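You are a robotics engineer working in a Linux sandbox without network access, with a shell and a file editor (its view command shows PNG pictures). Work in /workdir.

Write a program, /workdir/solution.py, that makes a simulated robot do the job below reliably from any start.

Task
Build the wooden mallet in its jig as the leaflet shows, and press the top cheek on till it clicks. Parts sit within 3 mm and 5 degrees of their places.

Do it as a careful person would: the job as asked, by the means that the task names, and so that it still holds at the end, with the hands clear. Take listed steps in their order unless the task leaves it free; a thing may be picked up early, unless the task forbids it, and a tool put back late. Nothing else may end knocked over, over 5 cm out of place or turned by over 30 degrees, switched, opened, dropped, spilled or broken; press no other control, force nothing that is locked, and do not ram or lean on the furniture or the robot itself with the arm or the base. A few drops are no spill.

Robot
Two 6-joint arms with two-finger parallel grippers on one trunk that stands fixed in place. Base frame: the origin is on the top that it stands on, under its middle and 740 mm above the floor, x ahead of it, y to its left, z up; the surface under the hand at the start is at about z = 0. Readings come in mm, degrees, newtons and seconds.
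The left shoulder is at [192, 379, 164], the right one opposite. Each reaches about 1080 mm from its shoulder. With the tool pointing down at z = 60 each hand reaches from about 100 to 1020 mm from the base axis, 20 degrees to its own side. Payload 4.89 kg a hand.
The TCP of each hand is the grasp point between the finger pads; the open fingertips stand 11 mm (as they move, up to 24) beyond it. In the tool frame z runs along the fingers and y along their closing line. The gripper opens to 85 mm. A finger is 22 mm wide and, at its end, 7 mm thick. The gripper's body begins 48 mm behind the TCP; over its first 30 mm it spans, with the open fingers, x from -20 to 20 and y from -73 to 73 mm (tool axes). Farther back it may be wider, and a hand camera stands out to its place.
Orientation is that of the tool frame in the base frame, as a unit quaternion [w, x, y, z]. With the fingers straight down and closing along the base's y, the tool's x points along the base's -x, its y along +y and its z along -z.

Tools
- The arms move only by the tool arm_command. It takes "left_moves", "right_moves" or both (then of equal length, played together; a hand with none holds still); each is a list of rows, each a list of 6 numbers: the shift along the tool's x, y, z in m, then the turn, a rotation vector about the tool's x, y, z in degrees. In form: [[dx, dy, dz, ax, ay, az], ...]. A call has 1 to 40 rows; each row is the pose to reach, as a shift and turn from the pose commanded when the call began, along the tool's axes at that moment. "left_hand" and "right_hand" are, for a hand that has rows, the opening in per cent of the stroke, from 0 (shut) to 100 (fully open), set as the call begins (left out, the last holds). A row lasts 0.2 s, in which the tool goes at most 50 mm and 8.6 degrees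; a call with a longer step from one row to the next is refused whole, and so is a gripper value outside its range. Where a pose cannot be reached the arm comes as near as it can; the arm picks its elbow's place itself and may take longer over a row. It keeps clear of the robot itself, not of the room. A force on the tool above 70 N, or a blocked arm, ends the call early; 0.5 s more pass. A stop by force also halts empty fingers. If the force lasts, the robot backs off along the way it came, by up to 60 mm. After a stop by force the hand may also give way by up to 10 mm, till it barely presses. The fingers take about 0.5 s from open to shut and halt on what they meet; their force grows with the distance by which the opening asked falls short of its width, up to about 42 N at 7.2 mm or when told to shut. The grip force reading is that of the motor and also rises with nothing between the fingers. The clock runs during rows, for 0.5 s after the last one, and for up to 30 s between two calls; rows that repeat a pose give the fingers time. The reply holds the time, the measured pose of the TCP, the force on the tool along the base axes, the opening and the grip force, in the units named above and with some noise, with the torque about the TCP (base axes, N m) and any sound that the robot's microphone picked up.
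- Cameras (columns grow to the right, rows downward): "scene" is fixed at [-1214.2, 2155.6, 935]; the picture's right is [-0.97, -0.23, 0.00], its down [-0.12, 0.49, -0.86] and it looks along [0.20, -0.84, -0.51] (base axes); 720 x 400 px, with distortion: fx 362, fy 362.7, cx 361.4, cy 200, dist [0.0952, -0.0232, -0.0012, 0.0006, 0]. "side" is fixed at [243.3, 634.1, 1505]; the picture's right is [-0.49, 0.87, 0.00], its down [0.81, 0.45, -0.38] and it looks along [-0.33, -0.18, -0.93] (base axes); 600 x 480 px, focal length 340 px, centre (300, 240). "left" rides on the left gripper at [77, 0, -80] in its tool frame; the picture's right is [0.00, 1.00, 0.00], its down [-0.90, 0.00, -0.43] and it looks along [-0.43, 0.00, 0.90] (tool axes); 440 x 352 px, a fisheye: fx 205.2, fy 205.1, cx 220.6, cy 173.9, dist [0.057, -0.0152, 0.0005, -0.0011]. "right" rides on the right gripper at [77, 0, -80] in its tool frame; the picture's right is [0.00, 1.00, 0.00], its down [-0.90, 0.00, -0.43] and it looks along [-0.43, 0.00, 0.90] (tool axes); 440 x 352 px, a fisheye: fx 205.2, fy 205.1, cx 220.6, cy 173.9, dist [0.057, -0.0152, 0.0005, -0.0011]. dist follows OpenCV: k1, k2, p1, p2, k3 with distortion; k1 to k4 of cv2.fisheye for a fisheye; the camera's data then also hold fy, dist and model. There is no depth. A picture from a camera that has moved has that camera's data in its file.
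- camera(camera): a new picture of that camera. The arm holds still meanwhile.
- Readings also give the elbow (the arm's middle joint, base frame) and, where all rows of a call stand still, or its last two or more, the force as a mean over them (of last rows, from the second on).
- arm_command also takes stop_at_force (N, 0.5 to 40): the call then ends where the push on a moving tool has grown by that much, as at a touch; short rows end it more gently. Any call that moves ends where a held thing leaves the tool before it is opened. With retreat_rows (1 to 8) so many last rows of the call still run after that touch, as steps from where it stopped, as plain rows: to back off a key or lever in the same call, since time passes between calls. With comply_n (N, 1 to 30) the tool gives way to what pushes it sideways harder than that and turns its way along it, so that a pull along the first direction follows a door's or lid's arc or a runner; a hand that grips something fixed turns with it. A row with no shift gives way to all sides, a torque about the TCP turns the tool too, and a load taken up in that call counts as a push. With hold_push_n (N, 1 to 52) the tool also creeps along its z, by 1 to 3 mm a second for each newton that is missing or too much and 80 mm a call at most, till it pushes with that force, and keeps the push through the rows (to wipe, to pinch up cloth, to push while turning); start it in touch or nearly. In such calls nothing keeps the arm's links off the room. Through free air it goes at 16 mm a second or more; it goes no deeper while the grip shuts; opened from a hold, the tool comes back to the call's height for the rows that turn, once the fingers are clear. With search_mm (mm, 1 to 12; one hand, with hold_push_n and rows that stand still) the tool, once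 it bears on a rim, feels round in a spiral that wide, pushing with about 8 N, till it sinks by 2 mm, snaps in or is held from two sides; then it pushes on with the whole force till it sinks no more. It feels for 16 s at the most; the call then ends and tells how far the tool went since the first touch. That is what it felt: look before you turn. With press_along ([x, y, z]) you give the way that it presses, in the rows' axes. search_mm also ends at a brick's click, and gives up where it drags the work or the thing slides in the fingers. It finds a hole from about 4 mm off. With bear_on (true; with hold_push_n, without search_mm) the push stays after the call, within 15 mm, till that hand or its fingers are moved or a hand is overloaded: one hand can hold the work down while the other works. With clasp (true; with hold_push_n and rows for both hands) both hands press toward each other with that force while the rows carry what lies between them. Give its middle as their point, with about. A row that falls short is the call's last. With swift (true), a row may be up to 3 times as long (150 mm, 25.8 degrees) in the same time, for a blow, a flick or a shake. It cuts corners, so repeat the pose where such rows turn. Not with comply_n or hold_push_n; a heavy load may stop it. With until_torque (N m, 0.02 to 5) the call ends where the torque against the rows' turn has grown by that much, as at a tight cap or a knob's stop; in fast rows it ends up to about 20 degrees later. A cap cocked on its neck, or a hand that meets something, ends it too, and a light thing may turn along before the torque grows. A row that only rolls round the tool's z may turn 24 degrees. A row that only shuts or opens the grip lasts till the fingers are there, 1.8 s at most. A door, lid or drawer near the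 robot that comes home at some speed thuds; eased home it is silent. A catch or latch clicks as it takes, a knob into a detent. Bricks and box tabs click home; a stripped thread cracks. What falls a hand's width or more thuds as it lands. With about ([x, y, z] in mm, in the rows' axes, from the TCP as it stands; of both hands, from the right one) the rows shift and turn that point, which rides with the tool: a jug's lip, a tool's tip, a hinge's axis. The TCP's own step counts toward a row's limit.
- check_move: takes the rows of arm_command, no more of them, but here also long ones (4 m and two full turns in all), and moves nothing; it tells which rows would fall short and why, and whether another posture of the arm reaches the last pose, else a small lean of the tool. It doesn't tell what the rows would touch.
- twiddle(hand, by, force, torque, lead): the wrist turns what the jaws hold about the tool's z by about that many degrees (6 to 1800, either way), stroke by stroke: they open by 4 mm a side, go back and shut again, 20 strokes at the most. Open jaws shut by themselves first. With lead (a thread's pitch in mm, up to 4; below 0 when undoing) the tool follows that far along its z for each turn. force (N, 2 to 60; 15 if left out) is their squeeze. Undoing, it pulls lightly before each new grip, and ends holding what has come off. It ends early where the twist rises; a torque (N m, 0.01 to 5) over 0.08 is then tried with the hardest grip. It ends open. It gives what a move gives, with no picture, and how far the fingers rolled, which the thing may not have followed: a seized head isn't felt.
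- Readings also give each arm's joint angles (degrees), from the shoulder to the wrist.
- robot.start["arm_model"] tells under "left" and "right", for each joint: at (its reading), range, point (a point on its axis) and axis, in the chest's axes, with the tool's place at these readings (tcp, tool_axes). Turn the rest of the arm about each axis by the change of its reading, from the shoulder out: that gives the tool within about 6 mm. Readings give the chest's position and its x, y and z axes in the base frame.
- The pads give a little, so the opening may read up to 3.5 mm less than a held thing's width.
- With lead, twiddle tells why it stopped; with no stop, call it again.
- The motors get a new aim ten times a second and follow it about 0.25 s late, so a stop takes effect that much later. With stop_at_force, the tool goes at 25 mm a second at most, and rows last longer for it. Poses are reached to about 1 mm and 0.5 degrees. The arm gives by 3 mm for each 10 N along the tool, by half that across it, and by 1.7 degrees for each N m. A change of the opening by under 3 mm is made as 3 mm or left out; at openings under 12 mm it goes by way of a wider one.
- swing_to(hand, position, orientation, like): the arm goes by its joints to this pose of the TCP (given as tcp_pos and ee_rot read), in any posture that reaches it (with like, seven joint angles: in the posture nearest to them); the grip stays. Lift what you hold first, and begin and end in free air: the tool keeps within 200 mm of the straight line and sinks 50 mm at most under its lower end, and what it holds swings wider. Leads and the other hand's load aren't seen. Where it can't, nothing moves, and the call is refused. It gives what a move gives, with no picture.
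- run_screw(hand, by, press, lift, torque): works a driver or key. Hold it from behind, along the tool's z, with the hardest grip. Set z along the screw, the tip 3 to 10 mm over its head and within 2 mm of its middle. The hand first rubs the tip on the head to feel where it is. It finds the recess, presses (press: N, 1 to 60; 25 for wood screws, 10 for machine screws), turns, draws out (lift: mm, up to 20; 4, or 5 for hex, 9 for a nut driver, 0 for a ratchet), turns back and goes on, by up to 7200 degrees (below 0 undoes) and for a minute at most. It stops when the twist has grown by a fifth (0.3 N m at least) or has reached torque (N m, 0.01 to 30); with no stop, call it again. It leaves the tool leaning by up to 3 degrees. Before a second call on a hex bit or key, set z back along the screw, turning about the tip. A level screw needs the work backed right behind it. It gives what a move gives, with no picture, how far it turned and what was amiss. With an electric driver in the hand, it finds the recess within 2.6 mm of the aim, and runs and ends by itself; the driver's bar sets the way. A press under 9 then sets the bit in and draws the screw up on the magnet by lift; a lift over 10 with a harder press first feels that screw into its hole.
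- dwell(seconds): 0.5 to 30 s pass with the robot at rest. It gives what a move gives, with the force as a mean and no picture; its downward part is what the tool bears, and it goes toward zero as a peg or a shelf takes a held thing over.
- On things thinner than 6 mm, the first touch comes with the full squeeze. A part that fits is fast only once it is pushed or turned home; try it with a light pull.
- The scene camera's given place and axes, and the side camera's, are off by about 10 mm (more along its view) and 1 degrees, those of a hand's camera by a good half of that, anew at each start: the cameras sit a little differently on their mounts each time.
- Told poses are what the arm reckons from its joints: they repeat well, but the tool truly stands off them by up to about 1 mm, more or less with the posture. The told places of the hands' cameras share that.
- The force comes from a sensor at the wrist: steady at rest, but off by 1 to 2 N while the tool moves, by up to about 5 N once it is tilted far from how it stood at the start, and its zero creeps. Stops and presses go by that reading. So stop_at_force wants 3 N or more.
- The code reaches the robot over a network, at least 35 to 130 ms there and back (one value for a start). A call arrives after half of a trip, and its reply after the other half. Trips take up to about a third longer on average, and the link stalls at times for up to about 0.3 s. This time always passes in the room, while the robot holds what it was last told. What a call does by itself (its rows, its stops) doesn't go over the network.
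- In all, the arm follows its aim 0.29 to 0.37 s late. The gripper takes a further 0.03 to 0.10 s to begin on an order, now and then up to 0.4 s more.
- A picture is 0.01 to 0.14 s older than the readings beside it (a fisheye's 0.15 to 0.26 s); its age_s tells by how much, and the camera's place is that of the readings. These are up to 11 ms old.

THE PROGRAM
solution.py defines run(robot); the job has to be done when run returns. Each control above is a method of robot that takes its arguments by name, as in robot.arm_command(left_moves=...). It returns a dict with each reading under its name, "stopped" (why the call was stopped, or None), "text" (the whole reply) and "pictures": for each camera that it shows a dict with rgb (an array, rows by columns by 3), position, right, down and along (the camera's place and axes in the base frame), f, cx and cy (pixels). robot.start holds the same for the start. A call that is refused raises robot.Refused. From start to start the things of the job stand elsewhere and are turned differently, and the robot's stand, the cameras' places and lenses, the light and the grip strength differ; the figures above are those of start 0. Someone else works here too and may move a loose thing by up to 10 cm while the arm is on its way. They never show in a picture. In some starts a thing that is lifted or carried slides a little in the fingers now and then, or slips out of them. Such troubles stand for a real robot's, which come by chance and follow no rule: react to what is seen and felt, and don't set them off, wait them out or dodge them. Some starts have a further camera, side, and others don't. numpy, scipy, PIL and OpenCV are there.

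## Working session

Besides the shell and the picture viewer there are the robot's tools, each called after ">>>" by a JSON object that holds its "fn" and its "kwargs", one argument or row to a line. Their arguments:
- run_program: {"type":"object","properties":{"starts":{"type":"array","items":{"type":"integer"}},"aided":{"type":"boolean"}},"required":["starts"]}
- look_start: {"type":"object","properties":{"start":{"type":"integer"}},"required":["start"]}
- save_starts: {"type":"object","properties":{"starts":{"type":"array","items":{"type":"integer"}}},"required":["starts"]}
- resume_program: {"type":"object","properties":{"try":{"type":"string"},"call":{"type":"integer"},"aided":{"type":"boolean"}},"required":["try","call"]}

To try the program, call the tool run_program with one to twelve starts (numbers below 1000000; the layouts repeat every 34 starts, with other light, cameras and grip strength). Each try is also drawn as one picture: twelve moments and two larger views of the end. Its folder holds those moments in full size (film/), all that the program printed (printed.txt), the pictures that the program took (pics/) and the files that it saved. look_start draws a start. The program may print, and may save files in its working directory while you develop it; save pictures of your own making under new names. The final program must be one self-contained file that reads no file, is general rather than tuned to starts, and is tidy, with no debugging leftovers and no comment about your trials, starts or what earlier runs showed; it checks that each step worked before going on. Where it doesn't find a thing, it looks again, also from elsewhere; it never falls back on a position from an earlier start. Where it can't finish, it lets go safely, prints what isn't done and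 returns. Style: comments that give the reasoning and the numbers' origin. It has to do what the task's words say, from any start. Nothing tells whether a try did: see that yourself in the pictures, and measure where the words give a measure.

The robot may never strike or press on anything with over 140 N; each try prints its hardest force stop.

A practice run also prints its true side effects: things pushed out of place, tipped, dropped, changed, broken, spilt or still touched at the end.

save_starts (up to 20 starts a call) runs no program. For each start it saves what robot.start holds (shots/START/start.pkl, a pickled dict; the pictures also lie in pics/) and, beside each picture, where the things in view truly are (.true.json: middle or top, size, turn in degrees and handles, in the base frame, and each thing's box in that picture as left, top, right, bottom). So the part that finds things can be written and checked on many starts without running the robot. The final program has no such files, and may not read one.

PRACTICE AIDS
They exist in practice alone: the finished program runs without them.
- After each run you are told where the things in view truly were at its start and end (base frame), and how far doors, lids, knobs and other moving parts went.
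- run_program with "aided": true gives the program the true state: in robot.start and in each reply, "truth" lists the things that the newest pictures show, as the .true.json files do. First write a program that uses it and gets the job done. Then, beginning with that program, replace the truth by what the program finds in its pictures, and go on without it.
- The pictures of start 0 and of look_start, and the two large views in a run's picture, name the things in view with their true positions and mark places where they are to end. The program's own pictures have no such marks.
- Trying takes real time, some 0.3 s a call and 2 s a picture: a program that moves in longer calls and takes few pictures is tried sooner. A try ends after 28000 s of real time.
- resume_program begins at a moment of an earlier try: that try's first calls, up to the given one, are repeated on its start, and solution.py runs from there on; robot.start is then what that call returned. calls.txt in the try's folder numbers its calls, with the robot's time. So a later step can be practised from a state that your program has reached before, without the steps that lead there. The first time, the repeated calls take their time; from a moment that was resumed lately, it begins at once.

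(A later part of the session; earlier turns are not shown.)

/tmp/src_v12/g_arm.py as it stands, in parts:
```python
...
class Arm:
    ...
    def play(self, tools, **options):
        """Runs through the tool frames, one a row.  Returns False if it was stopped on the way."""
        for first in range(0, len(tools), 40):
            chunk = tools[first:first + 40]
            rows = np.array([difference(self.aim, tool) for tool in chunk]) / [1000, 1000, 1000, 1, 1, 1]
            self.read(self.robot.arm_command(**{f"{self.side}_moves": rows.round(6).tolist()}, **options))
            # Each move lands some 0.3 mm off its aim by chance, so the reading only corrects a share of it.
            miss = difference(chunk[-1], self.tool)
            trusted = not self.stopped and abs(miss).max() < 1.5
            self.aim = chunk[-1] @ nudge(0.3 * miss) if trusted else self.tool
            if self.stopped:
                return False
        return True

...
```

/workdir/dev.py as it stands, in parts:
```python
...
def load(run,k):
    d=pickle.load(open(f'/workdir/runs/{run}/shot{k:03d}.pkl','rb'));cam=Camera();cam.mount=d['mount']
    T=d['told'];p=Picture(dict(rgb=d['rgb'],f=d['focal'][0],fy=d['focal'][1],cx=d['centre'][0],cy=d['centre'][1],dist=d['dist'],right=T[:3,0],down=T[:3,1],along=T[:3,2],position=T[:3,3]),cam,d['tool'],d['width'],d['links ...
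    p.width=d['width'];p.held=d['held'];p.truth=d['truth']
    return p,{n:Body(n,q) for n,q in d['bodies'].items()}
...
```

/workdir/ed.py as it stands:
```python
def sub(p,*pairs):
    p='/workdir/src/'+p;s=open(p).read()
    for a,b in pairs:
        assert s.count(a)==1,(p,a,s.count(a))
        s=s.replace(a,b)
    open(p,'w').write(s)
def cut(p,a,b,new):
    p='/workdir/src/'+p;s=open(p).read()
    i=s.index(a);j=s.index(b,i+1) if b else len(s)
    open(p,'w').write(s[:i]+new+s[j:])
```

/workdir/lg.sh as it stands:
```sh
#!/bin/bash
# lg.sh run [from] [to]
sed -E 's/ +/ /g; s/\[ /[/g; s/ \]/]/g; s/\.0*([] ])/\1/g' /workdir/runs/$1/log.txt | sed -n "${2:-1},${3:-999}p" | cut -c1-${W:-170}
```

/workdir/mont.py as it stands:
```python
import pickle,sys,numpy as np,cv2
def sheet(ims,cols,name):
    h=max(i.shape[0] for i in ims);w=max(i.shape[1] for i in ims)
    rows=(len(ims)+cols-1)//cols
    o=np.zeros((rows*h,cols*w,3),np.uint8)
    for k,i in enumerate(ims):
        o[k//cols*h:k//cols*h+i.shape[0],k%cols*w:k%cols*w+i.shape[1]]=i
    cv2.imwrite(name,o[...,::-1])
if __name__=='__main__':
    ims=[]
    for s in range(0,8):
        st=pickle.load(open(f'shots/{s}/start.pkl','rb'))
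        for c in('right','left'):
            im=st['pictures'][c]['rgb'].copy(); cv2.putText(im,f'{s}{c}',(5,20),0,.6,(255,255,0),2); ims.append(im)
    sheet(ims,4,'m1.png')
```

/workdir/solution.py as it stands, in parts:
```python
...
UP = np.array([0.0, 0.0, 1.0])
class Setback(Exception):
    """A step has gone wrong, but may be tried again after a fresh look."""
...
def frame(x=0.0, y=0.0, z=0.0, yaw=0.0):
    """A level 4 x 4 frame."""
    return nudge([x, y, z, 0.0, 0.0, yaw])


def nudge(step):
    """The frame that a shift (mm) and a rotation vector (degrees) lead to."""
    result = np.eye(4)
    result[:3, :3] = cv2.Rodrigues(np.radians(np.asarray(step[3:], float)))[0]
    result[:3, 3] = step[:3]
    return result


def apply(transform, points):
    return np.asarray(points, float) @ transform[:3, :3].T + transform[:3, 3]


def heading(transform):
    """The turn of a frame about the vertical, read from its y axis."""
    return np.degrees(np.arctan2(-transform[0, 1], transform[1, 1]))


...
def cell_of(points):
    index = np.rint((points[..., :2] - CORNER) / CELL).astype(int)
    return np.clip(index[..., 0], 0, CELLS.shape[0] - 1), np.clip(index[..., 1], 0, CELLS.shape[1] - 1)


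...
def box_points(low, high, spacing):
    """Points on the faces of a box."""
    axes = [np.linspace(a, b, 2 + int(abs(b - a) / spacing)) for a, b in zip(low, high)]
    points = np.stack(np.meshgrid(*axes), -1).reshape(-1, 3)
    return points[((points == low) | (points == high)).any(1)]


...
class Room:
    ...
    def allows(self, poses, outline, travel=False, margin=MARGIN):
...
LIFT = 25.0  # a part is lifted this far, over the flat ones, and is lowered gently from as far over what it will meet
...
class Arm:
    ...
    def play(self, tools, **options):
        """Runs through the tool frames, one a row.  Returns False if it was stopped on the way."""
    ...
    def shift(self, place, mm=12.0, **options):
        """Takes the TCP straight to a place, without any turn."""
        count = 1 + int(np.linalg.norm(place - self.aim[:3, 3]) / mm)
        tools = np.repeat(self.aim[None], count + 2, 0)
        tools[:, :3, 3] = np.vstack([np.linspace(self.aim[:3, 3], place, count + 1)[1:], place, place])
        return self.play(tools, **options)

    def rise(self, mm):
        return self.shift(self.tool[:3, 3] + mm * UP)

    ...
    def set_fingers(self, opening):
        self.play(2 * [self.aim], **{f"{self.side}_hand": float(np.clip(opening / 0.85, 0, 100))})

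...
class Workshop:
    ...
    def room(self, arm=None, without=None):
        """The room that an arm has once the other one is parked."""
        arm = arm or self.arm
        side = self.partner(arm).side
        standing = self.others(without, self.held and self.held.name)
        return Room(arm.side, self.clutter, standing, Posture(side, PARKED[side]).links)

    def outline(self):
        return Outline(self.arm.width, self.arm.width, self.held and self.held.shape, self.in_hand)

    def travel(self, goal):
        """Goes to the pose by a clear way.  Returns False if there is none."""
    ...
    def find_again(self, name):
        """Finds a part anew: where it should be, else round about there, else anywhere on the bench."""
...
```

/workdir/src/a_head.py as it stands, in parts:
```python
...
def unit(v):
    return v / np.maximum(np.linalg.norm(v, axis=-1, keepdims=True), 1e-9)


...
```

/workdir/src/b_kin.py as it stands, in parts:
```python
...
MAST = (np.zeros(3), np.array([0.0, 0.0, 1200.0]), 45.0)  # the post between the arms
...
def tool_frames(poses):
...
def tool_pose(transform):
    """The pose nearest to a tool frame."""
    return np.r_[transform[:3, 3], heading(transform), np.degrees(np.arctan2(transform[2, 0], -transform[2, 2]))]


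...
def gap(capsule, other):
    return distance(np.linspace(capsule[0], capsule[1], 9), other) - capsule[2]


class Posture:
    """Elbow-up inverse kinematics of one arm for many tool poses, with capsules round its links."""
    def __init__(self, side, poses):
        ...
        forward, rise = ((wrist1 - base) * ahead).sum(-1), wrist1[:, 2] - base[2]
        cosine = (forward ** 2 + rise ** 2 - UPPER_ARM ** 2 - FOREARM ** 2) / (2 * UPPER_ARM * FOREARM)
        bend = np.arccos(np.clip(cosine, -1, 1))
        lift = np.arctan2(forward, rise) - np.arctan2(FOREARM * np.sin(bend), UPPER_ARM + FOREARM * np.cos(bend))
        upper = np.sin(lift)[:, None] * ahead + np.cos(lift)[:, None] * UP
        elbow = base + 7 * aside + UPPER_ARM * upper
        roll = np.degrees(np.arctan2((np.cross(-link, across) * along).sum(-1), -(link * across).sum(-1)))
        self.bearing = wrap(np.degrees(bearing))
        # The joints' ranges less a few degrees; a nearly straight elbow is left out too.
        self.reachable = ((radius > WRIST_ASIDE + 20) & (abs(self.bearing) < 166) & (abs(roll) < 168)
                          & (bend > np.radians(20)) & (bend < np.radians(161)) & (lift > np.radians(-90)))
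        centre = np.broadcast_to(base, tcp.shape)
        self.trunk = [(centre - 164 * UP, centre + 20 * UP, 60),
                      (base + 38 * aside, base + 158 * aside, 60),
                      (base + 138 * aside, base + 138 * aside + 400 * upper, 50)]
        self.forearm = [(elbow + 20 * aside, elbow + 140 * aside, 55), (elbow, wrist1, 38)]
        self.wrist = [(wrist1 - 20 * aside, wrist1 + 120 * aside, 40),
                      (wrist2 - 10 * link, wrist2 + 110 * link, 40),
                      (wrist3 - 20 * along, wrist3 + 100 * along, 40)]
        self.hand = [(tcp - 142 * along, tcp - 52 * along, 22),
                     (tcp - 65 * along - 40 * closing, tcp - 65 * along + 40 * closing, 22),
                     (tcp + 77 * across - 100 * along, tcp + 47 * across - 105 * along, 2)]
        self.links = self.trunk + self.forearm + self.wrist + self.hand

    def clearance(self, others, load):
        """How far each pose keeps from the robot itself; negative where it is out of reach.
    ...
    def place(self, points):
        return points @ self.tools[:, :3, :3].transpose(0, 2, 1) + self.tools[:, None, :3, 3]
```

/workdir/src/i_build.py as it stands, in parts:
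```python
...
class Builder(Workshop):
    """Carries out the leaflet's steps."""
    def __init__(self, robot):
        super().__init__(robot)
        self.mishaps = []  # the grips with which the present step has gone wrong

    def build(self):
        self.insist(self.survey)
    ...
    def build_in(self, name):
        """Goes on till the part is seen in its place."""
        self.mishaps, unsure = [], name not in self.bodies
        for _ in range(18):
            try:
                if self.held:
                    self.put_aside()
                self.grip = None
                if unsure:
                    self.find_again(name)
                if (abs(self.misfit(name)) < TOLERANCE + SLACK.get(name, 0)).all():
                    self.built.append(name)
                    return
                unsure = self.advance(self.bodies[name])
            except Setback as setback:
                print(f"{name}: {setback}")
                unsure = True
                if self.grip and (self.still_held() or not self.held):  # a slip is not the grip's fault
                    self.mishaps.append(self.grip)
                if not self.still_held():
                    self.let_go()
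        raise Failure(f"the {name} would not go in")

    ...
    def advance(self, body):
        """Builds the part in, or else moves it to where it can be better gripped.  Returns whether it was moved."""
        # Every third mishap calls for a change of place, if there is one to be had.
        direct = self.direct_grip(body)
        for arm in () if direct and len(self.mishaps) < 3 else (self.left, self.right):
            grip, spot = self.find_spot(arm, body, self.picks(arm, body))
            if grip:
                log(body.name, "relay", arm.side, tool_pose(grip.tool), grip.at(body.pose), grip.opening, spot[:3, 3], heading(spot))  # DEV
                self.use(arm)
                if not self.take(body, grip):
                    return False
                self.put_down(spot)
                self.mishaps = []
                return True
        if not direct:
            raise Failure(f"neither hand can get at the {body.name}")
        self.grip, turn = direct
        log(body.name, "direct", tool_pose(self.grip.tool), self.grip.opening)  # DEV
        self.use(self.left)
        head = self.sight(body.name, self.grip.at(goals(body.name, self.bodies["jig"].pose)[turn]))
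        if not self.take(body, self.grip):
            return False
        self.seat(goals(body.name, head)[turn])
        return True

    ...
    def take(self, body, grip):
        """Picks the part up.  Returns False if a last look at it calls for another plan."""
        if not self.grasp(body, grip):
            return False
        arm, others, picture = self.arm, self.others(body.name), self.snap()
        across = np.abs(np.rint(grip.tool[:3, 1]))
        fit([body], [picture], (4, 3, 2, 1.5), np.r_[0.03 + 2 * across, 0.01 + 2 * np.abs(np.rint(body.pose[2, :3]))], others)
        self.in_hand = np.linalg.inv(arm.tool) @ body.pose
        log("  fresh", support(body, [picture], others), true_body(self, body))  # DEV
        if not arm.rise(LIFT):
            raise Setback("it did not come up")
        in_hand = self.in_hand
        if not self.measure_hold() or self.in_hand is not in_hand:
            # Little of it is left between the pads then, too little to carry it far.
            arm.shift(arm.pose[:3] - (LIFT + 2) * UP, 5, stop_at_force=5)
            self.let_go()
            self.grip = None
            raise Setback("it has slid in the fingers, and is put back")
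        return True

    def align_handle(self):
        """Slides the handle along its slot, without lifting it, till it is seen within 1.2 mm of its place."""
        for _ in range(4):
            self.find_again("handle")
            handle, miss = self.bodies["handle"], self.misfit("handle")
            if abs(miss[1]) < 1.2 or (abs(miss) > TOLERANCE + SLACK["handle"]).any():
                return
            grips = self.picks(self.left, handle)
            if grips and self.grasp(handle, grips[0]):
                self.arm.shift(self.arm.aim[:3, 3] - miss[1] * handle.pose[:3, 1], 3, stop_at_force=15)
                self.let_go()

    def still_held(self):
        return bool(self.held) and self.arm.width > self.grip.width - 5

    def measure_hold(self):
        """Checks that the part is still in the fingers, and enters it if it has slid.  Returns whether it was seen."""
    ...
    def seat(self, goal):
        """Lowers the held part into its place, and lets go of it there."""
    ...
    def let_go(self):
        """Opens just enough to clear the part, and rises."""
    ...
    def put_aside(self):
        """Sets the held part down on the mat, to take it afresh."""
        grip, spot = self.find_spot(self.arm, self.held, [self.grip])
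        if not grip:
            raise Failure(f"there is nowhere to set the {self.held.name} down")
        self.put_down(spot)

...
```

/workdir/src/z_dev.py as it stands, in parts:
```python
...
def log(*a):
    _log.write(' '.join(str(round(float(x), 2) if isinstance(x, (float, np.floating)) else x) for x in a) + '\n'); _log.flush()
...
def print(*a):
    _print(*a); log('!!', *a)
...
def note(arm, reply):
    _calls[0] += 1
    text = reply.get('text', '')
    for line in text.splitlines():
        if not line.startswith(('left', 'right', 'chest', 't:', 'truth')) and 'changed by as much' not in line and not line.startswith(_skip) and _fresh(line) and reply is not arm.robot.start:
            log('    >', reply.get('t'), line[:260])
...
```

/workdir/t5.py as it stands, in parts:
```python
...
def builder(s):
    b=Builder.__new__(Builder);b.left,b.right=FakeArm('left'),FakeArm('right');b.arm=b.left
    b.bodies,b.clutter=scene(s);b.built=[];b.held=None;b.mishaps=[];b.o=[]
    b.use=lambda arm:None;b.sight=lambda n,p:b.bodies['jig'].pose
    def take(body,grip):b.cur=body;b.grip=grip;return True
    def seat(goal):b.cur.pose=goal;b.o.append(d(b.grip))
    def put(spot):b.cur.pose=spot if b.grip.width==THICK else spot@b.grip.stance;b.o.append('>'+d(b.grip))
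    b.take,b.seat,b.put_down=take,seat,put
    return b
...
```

```bash
cd /workdir && cat > /tmp/a.py <<'EOF'
from dev import *
import re,collections
o=pickle.load(open('runs/016_start0/probe.pkl','rb'))
bad=[(p,t) for p,t in o if 'every row' not in t];print(len(bad))
print(collections.Counter(re.sub(r'[-\d.]+','#',t)[:130] for _,t in bad).most_common(8))
none=np.zeros((0,3))
def feats(p):
    P=Posture('left',p);w=P.wrist[0];aside=unit(w[1]-w[0]);ang=np.degrees(np.arccos((aside*P.tools[:,:3,2]).sum(1)))
    return np.c_[P.clearance([MAST],none),ang,*[gap(a,P.forearm[1]) for a in [P.wrist[2],*P.hand]],gap(P.hand[2],P.wrist[0]),*[gap(a,P.forearm[0]) for a in P.wrist[1:]]]
for p,t in bad[:45]:
    k=int(re.search(r'rows? (\d+)',t).group(1))-1
    print(k,p[k].round(),feats(p[k]).round()[0],re.sub(r'.*?\(row \d+: ','',t,count=1)[:50].replace('\n',' '))
G=np.vstack([feats(p) for p,t in o if 'every row' in t]);print(G.min(0),G.max(0)[1])
print(feats(np.array([365.3,231.3,99.2,-149.9,64.83])))
EOF
./py /tmp/a.py
```

```text
96
[('left hand would fall short: row #, #, #, #, # (row #: joint # at its end (# is at the shoulder); short by # mm and # degrees; anot', 9), ('left hand would fall short: row #, #, #, # (row #: joint # at its end (# is at the shoulder); short by # mm and # degrees; another', 8), ("left hand would fall short: row # (row #: the arm would meet the robot's body; short by # mm and # degrees; no clear posture reach", 7), ('left hand would fall short: row #, # (row #: joint # at its end (# is at the shoulder); short by # mm and # degrees; another postu', 7), ('left hand would fall short: row #, #, # (row #: joint # at its end (# is at the shoulder); short by # mm and # degrees; another po', 7), ('left hand would fall short: row # (row #: joint # at its end (#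 is at the shoulder); short by # mm and # degrees; another posture ', 6), ("left hand would fall short: row #, # (row #: the arm would meet the robot's body; short by # mm and # degrees; no clear posture re", 6), ('left hand would fall short: row #, #, #, #, #, # (row #: joint # at its end (# is at the shoulder); short by # mm and # degrees; a', 5)]
34 [ 514.  -25.  199. -162.   14.] [126. 101.  82. 116. 134. 151. 138. 288. 378.] joint 6 at its end (1 is at the shoulder); short b
39 [402. 676.  82. -70.  59.] [166. 149.  42.  60.  48.  77.  74. 296. 311.] the arm would meet the robot's body; short by 7.0 
35 [ 536.  301.  137. -117.   60.] [156. 149.  42.  59.  48.  72.  69. 292. 345.] the arm would meet the robot's body; short by 6.0 
36 [306. 762. 135. 200. -38.] [278. 113.  76. 102. 135. 177. 153. 287. 397.] joint 6 at its end (1 is at the shoulder); short b
32 [ 326.   54.  232. -164.   31.] [ 79. 118.  72.  95. 103. 119. 115. 289. 371.] joint 6 at its end (1 is at the shoulder); short b
38 [ 307.  253.  203. -164.   20.] [141. 100.  82. 118. 136. 168. 150. 288. 377.] joint 6 at its end (1 is at the shoulder); short b
33 [275. 800. 269. -38.  71.] [236. 161.  32.  48.  38.  49.  43. 288. 390.] the arm would meet the robot's body; short by 6.0 
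36 [ 542.   69.  210. -163.  -36.] [153.  71.  80. 150. 187. 208. 157. 288. 375.] joint 6 at its end (1 is at the shoulder); short b
33 [240. 332. 191.  46.  52.] [ 70.  80.  82. 141. 176. 168. 104. 288. 357.] the arm would meet the robot's body; short by 4.0 
35 [ 243.  162.  246. -163.    3.] [162.  92.  84. 128. 152. 168. 147. 287. 394.] joint 6 at its end (1 is at the shoulder); short b
39 [ 378.  224.   88. -164.  -22.] [152.  82.  83. 139. 170. 198. 158. 287. 389.] joint 6 at its end (1 is at the shoulder); short b
33 [178. 425. 207. -34.  18.] [ 43. 107.  79. 109. 145.  97.  94. 287. 383.] the arm would meet the robot's body; short by 11.0
36 [292. 749. 152. 202.  20.] [160.  72.  80. 149. 205. 229. 149. 289. 367.] joint 6 at its end (1 is at the shoulder); short b
39 [341. 801. 263. 201.  75.] [101.  17.  69. 186. 250. 256. 150. 294. 333.] joint 6 at its end (1 is at the shoulder); short b
34 [212. 648. 240. -58.  60.] [ 68. 149.  42.  60.  47.  79.  77. 290. 365.] the arm would meet the robot's body; short by 11.0
34 [ 531.   16.  148. -163.   44.] [108. 126.  65.  86.  86. 120. 117. 294. 325.] joint 6 at its end (1 is at the shoulder); short b
31 [ 465.  329.  197. -117.   62.] [160. 152.  39.  56.  44.  70.  66. 291. 357.] the arm would meet the robot's body; short by 10.0
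28 [232. 786. 305. 206. -16.] [261. 102.  81. 115. 159. 194. 151. 287. 395.] joint 6 at its end (1 is at the shoulder); short b
38 [230. 821. 247. 203.   5.] [237.  85.  83. 136. 185. 215. 147. 287. 389.] joint 6 at its end (1 is at the shoulder); short b
29 [324. 594. 274. 201. -21.] [155. 100.  82. 118. 155. 194. 156. 287. 389.] joint 6 at its end (1 is at the shoulder); short b
30 [158. 395. 232.  17.  57.] [ 64. 104.  81. 113. 138. 104.  95. 289. 334.] the arm would meet the robot's body; short by 12.0
30 [ 264.   97.  263. -165.    2.] [141.  91.  84. 128. 153. 166. 145. 287. 393.] joint 6 at its end (1 is at the shoulder); short b
35 [159. 843. 265. 205.  57.] [203.  35.  72. 179. 234. 240. 129. 287. 397.] joint 6 at its end (1 is at the shoulder); short b
37 [350. 821.  52. 203.  65.] [105.  29.  54. 181. 247. 252. 153. 243. 238.] joint 6 at its end (1 is at the shoulder); short b
35 [126. 509. 218.  75.  77.] [ 69. 106.  80. 111. 131. 102.  95. 290. 328.] the arm would meet the robot's body; short by 14.0
38 [ 196.   -9.   48. -165.  -38.] [133.  60.  77. 161. 203. 211. 153. 288. 385.] joint 6 at its end (1 is at the shoulder); short b
28 [223. 328. 211.  46.  60.] [ 60.  81.  83. 140. 173. 159. 104. 289. 340.] the arm would meet the robot's body; short by 11.0
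32 [327. 835. 247. 201. -29.] [288. 109.  78. 106. 144. 184. 153. 287. 390.] joint 6 at its end (1 is at the shoulder); short b
35 [170. 444. 231.  43.  53.] [ 71. 102.  81. 115. 142. 108.  96. 289. 339.] the arm would meet the robot's body; short by 5.0 
33 [ 517.  394.  244. -108.   59.] [152. 149.  42.  60.  49.  75.  72. 290. 365.] the arm would meet the robot's body; short by 4.0 
31 [ 331.  129.  289. -162.   10.] [168.  98.  83. 121. 141. 158. 142. 287. 391.] joint 6 at its end (1 is at the shoulder); short b
36 [248. 328. 131.  -2.  -2.] [ 40.  89.  84. 131. 169. 139. 103. 287. 394.] the arm would meet the robot's body; short by 4.0 
26 [231. 331. 209.  51.  39.] [ 58.  81.  82. 141. 174. 172. 105. 288. 357.] the arm would meet the robot's body; short by 11.0
34 [277. 743. 254. 205.  15.] [145.  77.  81. 144. 199. 224. 150. 288. 388.] joint 6 at its end (1 is at the shoulder); short b
35 [ 433.   20.   80. -163.   -3.] [135.  88.  84. 133. 159. 173. 148. 289. 371.] joint 6 at its end (1 is at the shoulder); short b
37 [115. 615.  62. 130.  21.] [ 43.  87.  83. 134. 165. 164. 104. 287. 392.] the arm would meet the robot's body; short by 5.0 
37 [ 121.  -58.   55. -160.  -29.] [ 60.  63.  78. 159. 203. 198. 144. 289. 370.] joint 6 at its end (1 is at the shoulder); short b
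33 [372. 840. 223. 202. -18.] [286. 102.  82. 116. 157. 194. 154. 287. 397.] joint 6 at its end (1 is at the shoulder); short b
37 [405. 547. 222. 200.   1.] [113.  90.  84. 130. 170. 206. 158. 287. 390.] joint 6 at its end (1 is at the shoulder); short b
33 [ 368.   64.   88. -162.   30.] [112. 116.  73.  98. 106. 124. 119. 293. 333.] joint 6 at its end (1 is at the shoulder); short b
33 [ 145.  325.  185. -108.   55.] [ 50. 129.  62.  81. 109.  50.  48. 288. 379.] the arm would meet the robot's body; short by 7.0 
32 [316. 591. 163. 204. -12.] [141.  96.  83. 123. 163. 200. 156. 287. 392.] joint 6 at its end (1 is at the shoulder); short b
38 [ 149.  276.  158. -162.   33.] [ 45. 121.  70.  92.  99. 111. 108. 288. 389.] the arm would meet the robot's body; short by 7.0 
34 [343. 783. 114. 200.  12.] [197.  80.  82. 141. 196. 221. 152. 290. 359.] joint 6 at its end (1 is at the shoulder); short b
34 [156. 330. 256.   8.  75.] [ 67.  96.  83. 123. 141. 116. 101. 291. 311.] the arm would meet the robot's body; short by 6.0 
[ 40.04  13.79  30.67  46.51  48.31   5.31  -2.64 192.41 196.73] 163.22234228246634
[[ 92.58 150.54  40.32  57.91  42.4   87.4   88.42 258.58 251.32]]
```

```bash
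cd /workdir && cat > /tmp/a.py <<'EOF'
from dev import *
import re
o=pickle.load(open('runs/016_start0/probe.pkl','rb'))
bad=[(p,t) for p,t in o if 'body' in t[:140]];print(len(bad))
none=np.zeros((0,3))
def feats(p):
    P=Posture('left',p);w=P.wrist[0];aside=unit(w[1]-w[0]);ang=np.degrees(np.arccos((aside*P.tools[:,:3,2]).sum(1)))
    u=unit(P.trunk[2][1]-P.trunk[2][0]);f=unit(P.forearm[1][1]-P.forearm[1][0]);bend=np.degrees(np.arccos((u*f).sum(1)))
    g=np.array([gap(a,b) for a in P.wrist+P.hand for b in P.trunk])
    return np.c_[P.clearance([MAST],none),ang,bend,g.argmin(0)//3,g.argmin(0)%3,np.min([gap(P.forearm[1],b) for b in P.trunk[:2]],0),gap(P.wrist[0],P.trunk[2]),gap(P.wrist[0],P.trunk[1]),gap(P.wrist[0],P.trunk[0])]
for p,t in bad:
    k=int(re.search(r'rows? (\d+)',t).group(1))-1;f=feats(p[k])[0]
    if f[1]<142:print(p[k].round(),f.round(),re.search('short by [\d.]+',t).group(0))
G=np.vstack([feats(p) for p,t in o if 'every row' in t]);G=G[G[:,1]<142]
for b in range(150,162,2):
    s=G[(G[:,2]>b)&(G[:,2]<=b+2)];print(b,len(s),s.min(0).round() if len(s) else '')
EOF
./py /tmp/a.py
```

```text
37
[240. 332. 191.  46.  52.] [ 70.  80. 131.   3.   1. 204. 205. 238. 224.] short by 4.0
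[178. 425. 207. -34.  18.] [ 43. 107. 139.   4.   1. 160. 166. 186. 166.] short by 11.0
[158. 395. 232.  17.  57.] [ 64. 104. 130.   3.   1. 211. 213. 250. 234.] short by 12.0
[126. 509. 218.  75.  77.] [ 69. 106. 129.   3.   1. 218. 217. 256. 245.] short by 14.0
[223. 328. 211.  46.  60.] [ 60.  81. 130.   3.   1. 209. 209. 245. 231.] short by 11.0
[170. 444. 231.  43.  53.] [ 71. 102. 129.   3.   1. 214. 216. 254. 238.] short by 5.0
[248. 328. 131.  -2.  -2.] [ 40.  89. 151.   5.   1.  93. 103. 110.  91.] short by 4.0
[231. 331. 209.  51.  39.] [ 58.  81. 132.   3.   1. 197. 200. 232. 214.] short by 11.0
[115. 615.  62. 130.  21.] [ 43.  87. 151.   5.   1.  91.  99. 106.  91.] short by 5.0
[ 145.  325.  185. -108.   55.] [ 50. 129. 139.   4.   1. 164. 168. 188. 173.] short by 7.0
[ 149.  276.  158. -162.   33.] [ 45. 121. 155.   4.   0.  64.  78.  82.  62.] short by 7.0
[156. 330. 256.   8.  75.] [ 67.  96. 126.   3.   2. 229. 228. 274. 261.] short by 6.0
[ 273.  165.  104. -164.   41.] [ 65. 127. 152.   1.   2.  94.  97. 103.  94.] short by 4.0
[260. 484. 158.  96.  53.] [ 57.  77. 136.   4.   1. 182. 185. 211. 197.] short by 13.0
[223. 522. 235. 115.  56.] [ 67.  79. 129.   3.   1. 215. 216. 255. 239.] short by 9.0
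[258. 504. 153. 105.  41.] [ 51.  77. 138.   4.   1. 166. 170. 191. 176.] short by 13.0
[163. 746. 145. 200.  47.] [ 90.  48. 147.   4.   1. 116. 124. 134. 119.] short by 3.0
[168. 245. 168.  15.  35.] [ 66.  81. 136.   4.   1. 176. 180. 204. 188.] short by 10.0
150 77 [ 42.  17. 150.   0.   0.  84.  94. 100.  81.]
152 69 [ 41.  17. 152.   0.   0.  70.  82.  87.  68.]
154 37 [ 42.  24. 154.   0.   0.  57.  70.  73.  55.]
156 23 [ 42.  14. 156.   0.   0.  44.  58.  60.  42.]
158 11 [ 40.  32. 158.   0.   0.  42.  49.  50.  40.]
160 0 /tmp/a.py:13: SyntaxWarning: invalid escape sequence '\d'
  if f[1]<142:print(p[k].round(),f.round(),re.search('short by [\d.]+',t).group(0))
```

```bash
cd /workdir && cat > /tmp/e.py <<'EOF'
from ed import *
sub('b_kin.py',('''                     (tcp + 77 * across - 100 * along, tcp + 47 * across - 105 * along, 2)]''','''                     (tcp - 42 * closing, tcp + 42 * closing, 10),
                     (tcp + 77 * across - 100 * along, tcp + 47 * across - 105 * along, 7)]'''),
('''        # The joints' ranges less a few degrees; a nearly straight elbow is left out too.
''','''        fold = np.degrees(np.arccos((along * aside).sum(-1)))
        # The joints' ranges less a few degrees.  A nearly straight elbow or wrist is left out too, and so is a
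        # wrist folded so far (148 degrees) that the hand meets the forearm.
'''),
('''                          & (bend > np.radians(20)) & (bend < np.radians(161)) & (lift > np.radians(-90)))''','''                          & (bend > np.radians(20)) & (bend < np.radians(161)) & (lift > np.radians(-90))
                          & (fold > 25) & (fold < 140))'''))
sub('g_arm.py',('''        for first in range(0, len(tools), 40):
            chunk = tools[first:first + 40]
''','''        for first in range(0, len(tools), 24):  # so that a call stays under half a turn
            chunk = tools[first:first + 24]
'''))
EOF
./py /tmp/e.py; ./py /tmp/a.py 2>/dev/null | head -18 | cut -c1-100
```

```text
37
[240. 332. 191.  46.  52.] [ 25.  80. 131.   5.   1. 204. 205. 238. 224.] short by 4.0
[178. 425. 207. -34.  18.] [  4. 107. 139.   5.   1. 160. 166. 186. 166.] short by 11.0
[158. 395. 232.  17.  57.] [ 18. 104. 130.   5.   1. 211. 213. 250. 234.] short by 12.0
[126. 509. 218.  75.  77.] [ 23. 106. 129.   5.   1. 218. 217. 256. 245.] short by 14.0
[223. 328. 211.  46.  60.] [ 14.  81. 130.   5.   1. 209. 209. 245. 231.] short by 11.0
[170. 444. 231.  43.  53.] [ 24. 102. 129.   5.   1. 214. 216. 254. 238.] short by 5.0
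[248. 328. 131.  -2.  -2.] [ 35.  89. 151.   6.   1.  93. 103. 110.  91.] short by 4.0
[231. 331. 209.  51.  39.] [ 17.  81. 132.   5.   1. 197. 200. 232. 214.] short by 11.0
[115. 615.  62. 130.  21.] [ 38.  87. 151.   6.   1.  91.  99. 106.  91.] short by 5.0
[ 145.  325.  185. -108.   55.] [ 24. 129. 139.   5.   0. 164. 168. 188. 173.] short by 7.0
[ 149.  276.  158. -162.   33.] [ 45. 121. 155.   4.   0.  64.  78.  82.  62.] short by 7.0
[156. 330. 256.   8.  75.] [ 23.  96. 126.   5.   2. 229. 228. 274. 261.] short by 6.0
[ 273.  165.  104. -164.   41.] [ 65. 127. 152.   1.   2.  94.  97. 103.  94.] short by 4.0
[260. 484. 158.  96.  53.] [ 15.  77. 136.   5.   1. 182. 185. 211. 197.] short by 13.0
[223. 522. 235. 115.  56.] [ 22.  79. 129.   5.   2. 215. 216. 255. 239.] short by 9.0
[258. 504. 153. 105.  41.] [ 18.  77. 138.   5.   1. 166. 170. 191. 176.] short by 13.0
[163. 746. 145. 200.  47.] [ 90.  48. 147.   4.   1. 116. 124. 134. 119.] short by 3.0
```

```bash
cd /workdir && cat > /tmp/e.py <<'EOF'
from ed import *
sub('b_kin.py',('(tcp - 42 * closing, tcp + 42 * closing, 10)','(tcp - 42 * closing, tcp + 42 * closing, 2)'))
cut('i_build.py','        if not arm.rise(LIFT):','    def align_handle(','''        if not arm.rise(LIFT) or not self.still_held():
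            raise Setback("it did not come up")
        return True

    def check_lift(self):
        """Puts a part back that has slid in the fingers, as little of it is left between the pads then."""
        in_hand = self.in_hand
        # If it slides every time, it only sags under its own weight, and that is allowed for.
        if (not self.measure_hold() or self.in_hand is not in_hand) and self.regrips < 2:
            self.arm.shift(self.arm.pose[:3] - (LIFT + 2) * UP, 5, stop_at_force=5)
            self.let_go()
            self.grip, self.regrips = None, self.regrips + 1
            raise Setback("it has slid in the fingers, and is put back")

''')
sub('i_build.py',('''            return False
        self.seat(''','''            return False
        self.check_lift()
        self.seat('''),
('''        self.mishaps = []  # the grips with which the present step has gone wrong
''','''        self.mishaps = []  # the grips with which the present step has gone wrong
        self.regrips = 0
'''),('self.mishaps, unsure = [], name not in self.bodies','self.mishaps, self.regrips, unsure = [], 0, name not in self.bodies'))
sub('z_dev.py',("not line.startswith(('left', 'right', 'chest', 't:', 'truth'))","not line.startswith(('left_', 'right_', 'chest', 't:', 'truth', 'left joints', 'right joints'))"))
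open('/workdir/src/zz_drop.py','w').write('''

def _drop(self, name):
    """Lets the part fall in a random way."""
    rng = self.rng
    if name not in self.bodies: return
    body = self.bodies[name]
    self.find_again(name); body = self.bodies[name]
    picks = [g for g in self.picks(self.left, body) if abs(tool_pose(g.tool)[4]) < 30]
    if not picks or not self.take(body, picks[0]): return
    arm = self.arm; room = self.room()
    for _ in range(300):
        jig = self.bodies["jig"].place
        xy = jig[:2] + rng.normal(size=2) * [45, 70] + [0, -40] if rng.random() < ON_JIG else body.place[:2] + rng.normal(size=2) * 40
        pose = np.r_[xy, 130 + room.tight[cell_of(xy)] * 0.6, arm.pose[3] + rng.uniform(-60, 60), rng.uniform(0, 40)]
        roll = rng.uniform(35, 75) * rng.choice([-1, 1])
        tools = [tool_frames(pose) @ nudge([0, 0, 0, roll * k / 12, 0, 0]) for k in range(13)]
        if not room.allows(pose, self.outline(), True, 90)[0]: continue
        pts = np.vstack([apply(t, np.vstack([self.outline().points, box_points((-50, -50, -340), (50, 50, -160), 30)])) for t in tools[::3]])
        if (pts[:, 2] < room.roomy[cell_of(pts)]).any() or np.linalg.norm(pts[:, :2] - [60, 420], axis=1).min() < 180: continue
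        if self.travel(pose): break
    else:
        return self.put_aside()
    arm.play(tools[1:] + tools[-1:])
    arm.set_fingers(85); body.pose = frame(*xy, 20, heading(body.pose)); self.held = None
    arm.play(tools[::-1])
    log("DROPPED", name, pose, roll)
ON_JIG = 0.35
_build_in = Builder.build_in
def build_in(self, name):
    if not hasattr(self, "rng"): self.rng = np.random.default_rng(int(self.left.robot.start["pictures"]["left"]["rgb"].sum()) + SEED)
    self.mishaps = []
    for _ in range(1):
        try: _drop(self, name)
        except Setback as s:
            log("harness", s)
            if not self.still_held(): self.let_go()
    if not self.held: self.find_again(name)
    _build_in(self, name)
Builder.build_in = build_in
SEED = 0
''')
EOF
./py /tmp/e.py && cat > mk.sh <<'EOF'
#!/bin/bash
# mk.sh -> development build; mk.sh final -> without the development lines; mk.sh drop -> with forced falls
cd /workdir
if [ "$1" = final ]; then cat src/[a-s]_*.py | grep -v '# DEV$' > solution.py
elif [ "$1" = drop ]; then cat src/[a-s]_*.py src/z_dev.py src/zz_drop.py > solution.py
else cat src/[a-s]_*.py src/z_dev.py > solution.py; fi
python3 -m py_compile solution.py && wc -l solution.py
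EOF
./mk.sh drop; sed -i 's/b.take,b.seat,b.put_down=take,seat,put/b.take,b.seat,b.put_down=take,seat,put;b.check_lift=lambda:0/' t5.py; OMP_NUM_THREADS=1 ./py t5.py | grep -E "FAIL|>"
```

```text
1871 solution.py
6 565 >t15S t15 | t15 | t15 | t30 | t15 | 9s
9 265 t15 | >t36S t25 | t15 | t25 | t15 | 7s
10 565 t15 | t15 | t15 | t30 | >t0 t20 | 10s
14 565 t15 | t8 | FAIL | t30 | t15 | 7s
15 565 >t-15S t15 | t15 | t15 | t30 | t8 | 11s
18 565 >t15S t8 | t15 | t15 | t30 | t15 | 10s
19 565 t15 | t15 | >t30 t15 | t30 | t0 | 9s
23 565 t15 | t15 | >t25 t15 | t30 | t15 | 9s
25 515 t15 | t15 | t20 | >t25S t25 | t15 | 9s
26 565 t15 | t15 | >t15S t15 | t30 | >t-8 t20 | 12s
29 565 t8 | >t15S t15 | t15 | t30 | t15 | 9s
30 565 t0 | t15 | FAIL | t30 | t15 | 8s
33 565 >t15S t15 | t15 | t15 | t30 | t15 | 5s
```

>>> {"fn": "run_program", "kwargs": {
  "starts": [1,7,11,22],
  "aided": true
}}

```text
start 1: the program ran to its end; ended at 460 s after 213 calls; force stops 0; side effects: none; picture: runs/017_start1/film.png
truly, at the start (base frame, mm): pegged mallet cheek middle [237.0, 599.0, 25.0], turned -119.0 degrees; mallet core block middle [362.0, 707.0, 10.0], turned 86.0 degrees; mallet core block middle [391.0, 183.0, 10.0], turned -105.0 degrees; mallet handle middle [403.0, 415.0, 9.0], turned -79.0 degrees; smooth mallet cheek middle [242.0, 107.0, 10.0], turned 39.0 degrees; new sanding sleeve middle [260.0, -25.0, 38.0], turned -90.0 degrees; drum washer middle [290.0, -345.0, 149.0], turned -90.0 degrees; sander leaflet middle [599.0, -345.0, 133.0], turned -90.0 degrees; worn sanding sleeve middle [290.0, -345.0, 106.0], turned -90.0 degrees
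truly, at the end (base frame, mm): pegged mallet cheek middle [273.0, 465.0, 37.0], turned 90.0 degrees; mallet core block middle [312.0, 466.0, 41.0], turned -90.0 degrees; mallet core block middle [403.0, 187.0, 10.0], turned 65.0 degrees; mallet handle middle [403.0, 415.0, 9.0], turned -79.0 degrees; smooth mallet cheek middle [242.0, 107.0, 10.0], turned 39.0 degrees; spindle knob middle [290.0, -345.0, 166.0], turned -90.0 degrees; new sanding sleeve middle [260.0, -25.0, 38.0], turned -90.0 degrees; drum washer middle [290.0, -345.0, 149.0], turned -90.0 degrees; worn sanding sleeve middle [290.0, -345.0, 106.0], turned -90.0 degrees; mallet leaflet middle [609.0, 438.0, 133.0], turned -98.0 degrees; sander leaflet middle [599.0, -345.0, 133.0], turned -90.0 degrees; spindle sanding machine middle [291.0, -345.0, 85.0], turned -90.0 degrees
near block: there is no clear way
Not done: there is nowhere to set the near block down.  Parts not built in: near block, handle, top cheek.

start 7: the program ran to its end; ended at 672 s after 319 calls; force stops 0; side effects: none; picture: runs/017_start7/film.png
truly, at the start (base frame, mm): pegged mallet cheek middle [284.0, 414.0, 25.0], turned -32.0 degrees; mallet core block middle [405.0, 451.0, 10.0], turned 107.0 degrees; mallet core block middle [350.0, -46.0, 10.0], turned -92.0 degrees; mallet handle middle [408.0, 236.0, 9.0], turned -92.0 degrees; smooth mallet cheek middle [197.0, -91.0, 10.0], turned 121.0 degrees; mallet leaflet middle [599.0, 263.0, 133.0], turned -84.0 degrees; label feeder middle [301.0, 1000.0, 38.0], turned -90.0 degrees
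truly, at the end (base frame, mm): pegged mallet cheek middle [272.0, 265.0, 37.0], turned -90.0 degrees; mallet core block middle [312.0, 265.0, 41.0], turned -90.0 degrees; mallet core block middle [233.0, 265.0, 41.0], turned -90.0 degrees; mallet handle middle [273.0, 157.0, 40.0], turned -90.0 degrees; smooth mallet cheek middle [263.0, -21.0, 27.0], turned 83.0 degrees; spindle knob middle [290.0, -545.0, 166.0], turned -90.0 degrees; drum washer middle [290.0, -545.0, 149.0], turned -90.0 degrees; mallet leaflet middle [599.0, 263.0, 133.0], turned -84.0 degrees; worn sanding sleeve middle [290.0, -545.0, 106.0], turned -90.0 degrees; new sanding sleeve middle [260.0, -225.0, 38.0], turned -90.0 degrees; sander leaflet middle [599.0, -545.0, 133.0], turned -90.0 degrees; spindle sanding machine middle [291.0, -545.0, 85.0], turned -90.0 degrees
truly, parts that move: brown mailer right lid wing turns from 90 (shut) to 0 (open) degrees: 0 at the start, 0 to 0 on the way, 0 at the end; brown mailer right inner wall turns from 90 (shut) to 0 (open) degrees: 0 at the start, 0 to 0 on the way, 0 at the end; brown mailer right back ear turns from 90 (shut) to 0 (open) degrees: 0 at the start, 0 to 0 on the way, 0 at the end; brown mailer right wall top turns from 90 (shut) to 0 (open) degrees: 0 at the start, 0 to 0 on the way, 0 at the end
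pegged cheek: the arm did not get to its goal (stopped in row 4 (left hand): the held thing left the tool; the commanded pose is now the measured one)
Not done: neither hand can get at the top cheek.  Parts not built in: top cheek.

start 11: the program ran to its end; ended at 970 s after 477 calls; force stops 0; side effects: none; picture: runs/017_start11/film.png
truly, at the start (base frame, mm): pegged mallet cheek middle [201.0, 642.0, 25.0], turned 152.0 degrees; mallet core block middle [325.0, 550.0, 10.0], turned 22.0 degrees; mallet core block middle [422.0, 46.0, 10.0], turned -130.0 degrees; mallet handle middle [416.0, 322.0, 9.0], turned -84.0 degrees; smooth mallet cheek middle [222.0, 49.0, 10.0], turned -134.0 degrees; mallet leaflet middle [620.0, 306.0, 133.0], turned -91.0 degrees; new sanding sleeve middle [260.0, -75.0, 38.0], turned -90.0 degrees; label feeder middle [301.0, 1150.0, 38.0], turned -90.0 degrees
truly, at the end (base frame, mm): pegged mallet cheek middle [273.0, 416.0, 37.0], turned 90.0 degrees; mallet core block middle [312.0, 416.0, 41.0], turned -90.0 degrees; mallet core block middle [233.0, 416.0, 41.0], turned -90.0 degrees; mallet handle middle [273.0, 302.0, 40.0], turned -90.0 degrees; smooth mallet cheek middle [273.0, 416.0, 60.0], turned -90.0 degrees; spindle knob middle [290.0, -395.0, 166.0], turned -90.0 degrees; drum washer middle [290.0, -395.0, 149.0], turned -90.0 degrees; worn sanding sleeve middle [290.0, -395.0, 106.0], turned -90.0 degrees; mallet leaflet middle [620.0, 306.0, 133.0], turned -91.0 degrees; sander leaflet middle [599.0, -395.0, 133.0], turned -90.0 degrees; spindle sanding machine middle [291.0, -395.0, 85.0], turned -90.0 degrees
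pegged cheek: it is not where it was
top cheek: the arm did not get to its goal (stopped in row 9 (left hand): the held thing left the tool; the commanded pose is now the measured one)
top cheek: the fingers shut to 44 mm
top cheek: it did not come up
The mallet is built, and its top cheek has clicked.

start 22: the program ran to its end; ended at 838 s after 417 calls; force stops 0; side effects: none; picture: runs/017_start22/film.png
truly, at the start (base frame, mm): pegged mallet cheek middle [226.0, 735.0, 25.0], turned -142.0 degrees; mallet core block middle [398.0, 739.0, 10.0], turned 61.0 degrees; mallet core block middle [328.0, 190.0, 10.0], turned -59.0 degrees; mallet handle middle [386.0, 497.0, 9.0], turned 96.0 degrees; smooth mallet cheek middle [163.0, 258.0, 10.0], turned 75.0 degrees; sander leaflet middle [599.0, -245.0, 133.0], turned -90.0 degrees; spindle knob middle [290.0, -245.0, 166.0], turned -90.0 degrees; drum washer middle [290.0, -245.0, 149.0], turned -90.0 degrees; new sanding sleeve middle [260.0, 75.0, 38.0], turned -90.0 degrees; worn sanding sleeve middle [290.0, -245.0, 106.0], turned -90.0 degrees
truly, at the end (base frame, mm): pegged mallet cheek middle [273.0, 565.0, 37.0], turned 90.0 degrees; mallet core block middle [312.0, 565.0, 41.0], turned -90.0 degrees; mallet handle middle [272.0, 453.0, 40.0], turned -90.0 degrees; smooth mallet cheek middle [273.0, 565.0, 60.0], turned 90.0 degrees; spindle knob middle [290.0, -245.0, 166.0], turned -90.0 degrees; drum washer middle [290.0, -245.0, 149.0], turned -90.0 degrees; worn sanding sleeve middle [290.0, -245.0, 106.0], turned -90.0 degrees; mallet leaflet middle [600.0, 481.0, 133.0], turned -90.0 degrees; sander leaflet middle [599.0, -245.0, 133.0], turned -90.0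 degrees; spindle sanding machine middle [291.0, -245.0, 85.0], turned -90.0 degrees
The mallet is built, and its top cheek has clicked.
```

```bash
cd /workdir && for s in 1 7 11 22; do echo == $s; W=150 ./lg.sh 017_start$s | awk '/DROPPED/{f=1} /direct/{f=0} f' | grep -E "DROPP|found|relay|!!|no way|gripped|>" | sed -E 's/^(\[[0-9]+\])*(\[[0-9]+\])/\2/'; done
```

```text
== 1
DROPPED pegged cheek [287.53 662.35 130 -65.88 6.09] 71.89
[22] found 0.85 [248.34 636.35 -0] 108.37 0 true [0.7 0.1 0.5] tilt 0
DROPPED far block [367.17 696.77 130 218.84 31.44] 37.65
[39] found 0.88 [364.48 727 21.41] 125.1 90.59 true [1.2 -0.7 1] tilt 90
far block relay left [-38.12 0 9.5 45 -45] [359.08 735.1 59.43 -144.9 -0.36] 43 [345 725 0] 120.0
 gripped -0.1 [-0.5 0.3 1.2] [-0.17 -0.15 0.61 -0.12 -0.2]
 found 0.89 [341.72 723.48 0] 118.95 0 true [0.4 -0.7 0.5] tilt 0
DROPPED near block [412.82 207.73 130 -68.61 4.19] -37.99
[61] found 0.84 [406.53 184.96 0] 155.31 0 true [-0.9 0 0.5] tilt 180
== 7
DROPPED pegged cheek [370.45 375.68 130 36.81 3.45] -45.96
[24] found 0.79 [362.26 399.69 13.14] 20.33 12.07 true [0.8 0.4 -0.3] tilt 11
pegged cheek relay left [3.41 0 25.17 -0 15] [360.42 399.2 38.46 20.33 2.99] 72 [295 400 0] 20.0
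 gripped 0.1 [-0.7 0.4 0.9] [-0.06 -0.4 0.09 -0.04 0]
 > 193.5 stopped in row 4 (left hand): the held thing left the tool; the commanded pose is now the measured one
!! pegged cheek: the arm did not get to its goal (stopped in row 4 (left hand): the held thing left the tool; the commanded pose is now the measured o
[31] found 0.92 [293.67 399.88 -0] 20.34 0 true [0.4 -0 0.5] tilt 0
== 11
DROPPED pegged cheek [248.45 680.18 130 19.34 37.17] -57.68
[19] found 0.9 [212.42 713.99 -0] 33.05 0 true [0.2 1.1 0.5] tilt 0
DROPPED far block [320.28 543.24 130 84.4 25.25] -52.56
[43] found 0.78 [289.05 529.68 0] 92.89 0 true [0.1 -1.7 0.5] tilt 0
DROPPED handle [350.78 237.53 137.2 147.24 9.19] -60.67
[77] found 0.77 [366.21 244.28 16.8] 32.27 5.78 true [0.1 -2.6 -6] tilt 174
handle relay left [0 7.47 29.35 90 25] [363.99 248.63 46.67 122.52 19.95] 42.05 [395 250 0] -0.0
 gripped 0.85 [-1.2 0.8 -0.2] [-0.06 -0.22 -0.01 -0.03 0.03]
 found 0.81 [394.89 251.02 -0] -0.21 0 
DROPPED top cheek [184.16 40.58 130 -14.18 39.22] -36.51
[104] found 0.97 [174.83 80.05 0] 130.28 0 true [-0.8 -0.9 0.5] tilt 0
== 22
DROPPED pegged cheek [204.77 747.25 130 -22.14 23.83] 57.92
[19] found 0.89 [182.29 722.38 -0] 175.09 0 true [0.3 -0.6 0.5] tilt 0
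DROPPED far block [409.42 765.13 130 166.61 3.13] -46.06
[36] found 0.79 [349.82 743.95 0] -111.26 0 true [-0.5 -0.2 0.5] tilt 0
DROPPED near block [282.07 150.12 130 -3.15 37.37] 70.57
[53] found 0.89 [275.13 102.01 0] 74.35 0 true [0.4 -0.2 0.5] tilt 180
DROPPED handle [340.83 542.62 141.76 -69.5 12.29] 38.45
[70] found 0.88 [261.76 479.73 11.65] -104.68 1.91 true [-0 0.3 -0.1] tilt 180
handle relay left [0 7.47 29.35 90 25] [268.68 478.21 41.09 -14.71 24.23] 42.05 [270 675 0] -100.0
 gripped 0.85 [-1 0.2 1.1] [-0.84 -0.09 0.62 -0.08 0.06]
 found 0.86 [269.22 675.59 -0] -99.99 0 true [-0.4 -0.3 -0.5] tilt 180
DROPPED top cheek [359.82 630.06 130 -35.14 14.54] 36.78
[97] found 0.82 [394.07 697.74 19] -32.67 180 
top cheek relay left [-5.72 0 -8.09 180 162] [398.88 694.66 27.1 147.33 -18] 82 [395 700 0] -40.0
 gripped 0.1 [-0.5 0.4 0.8] [-0.36 -0.37 0.28 0.15 0.36]
 found 0.87 [444.78 658.21 63.68] -40 90 true [-1.3 0.6 -0.6] tilt 90
top cheek relay left [-71.32 0 9.5 45 -45] [452.24 652.32 134.99 50 0.23] 43 [420 650 0] -80.0
 gripped -0.1 [-2.1 0.5 1.8] [0.38 -0.1 0.52 -0.16 0.01]
 found 0.96 [420.46 650.68 0] 99.93 0 true [0.4 0.4 0.5] tilt 0
```

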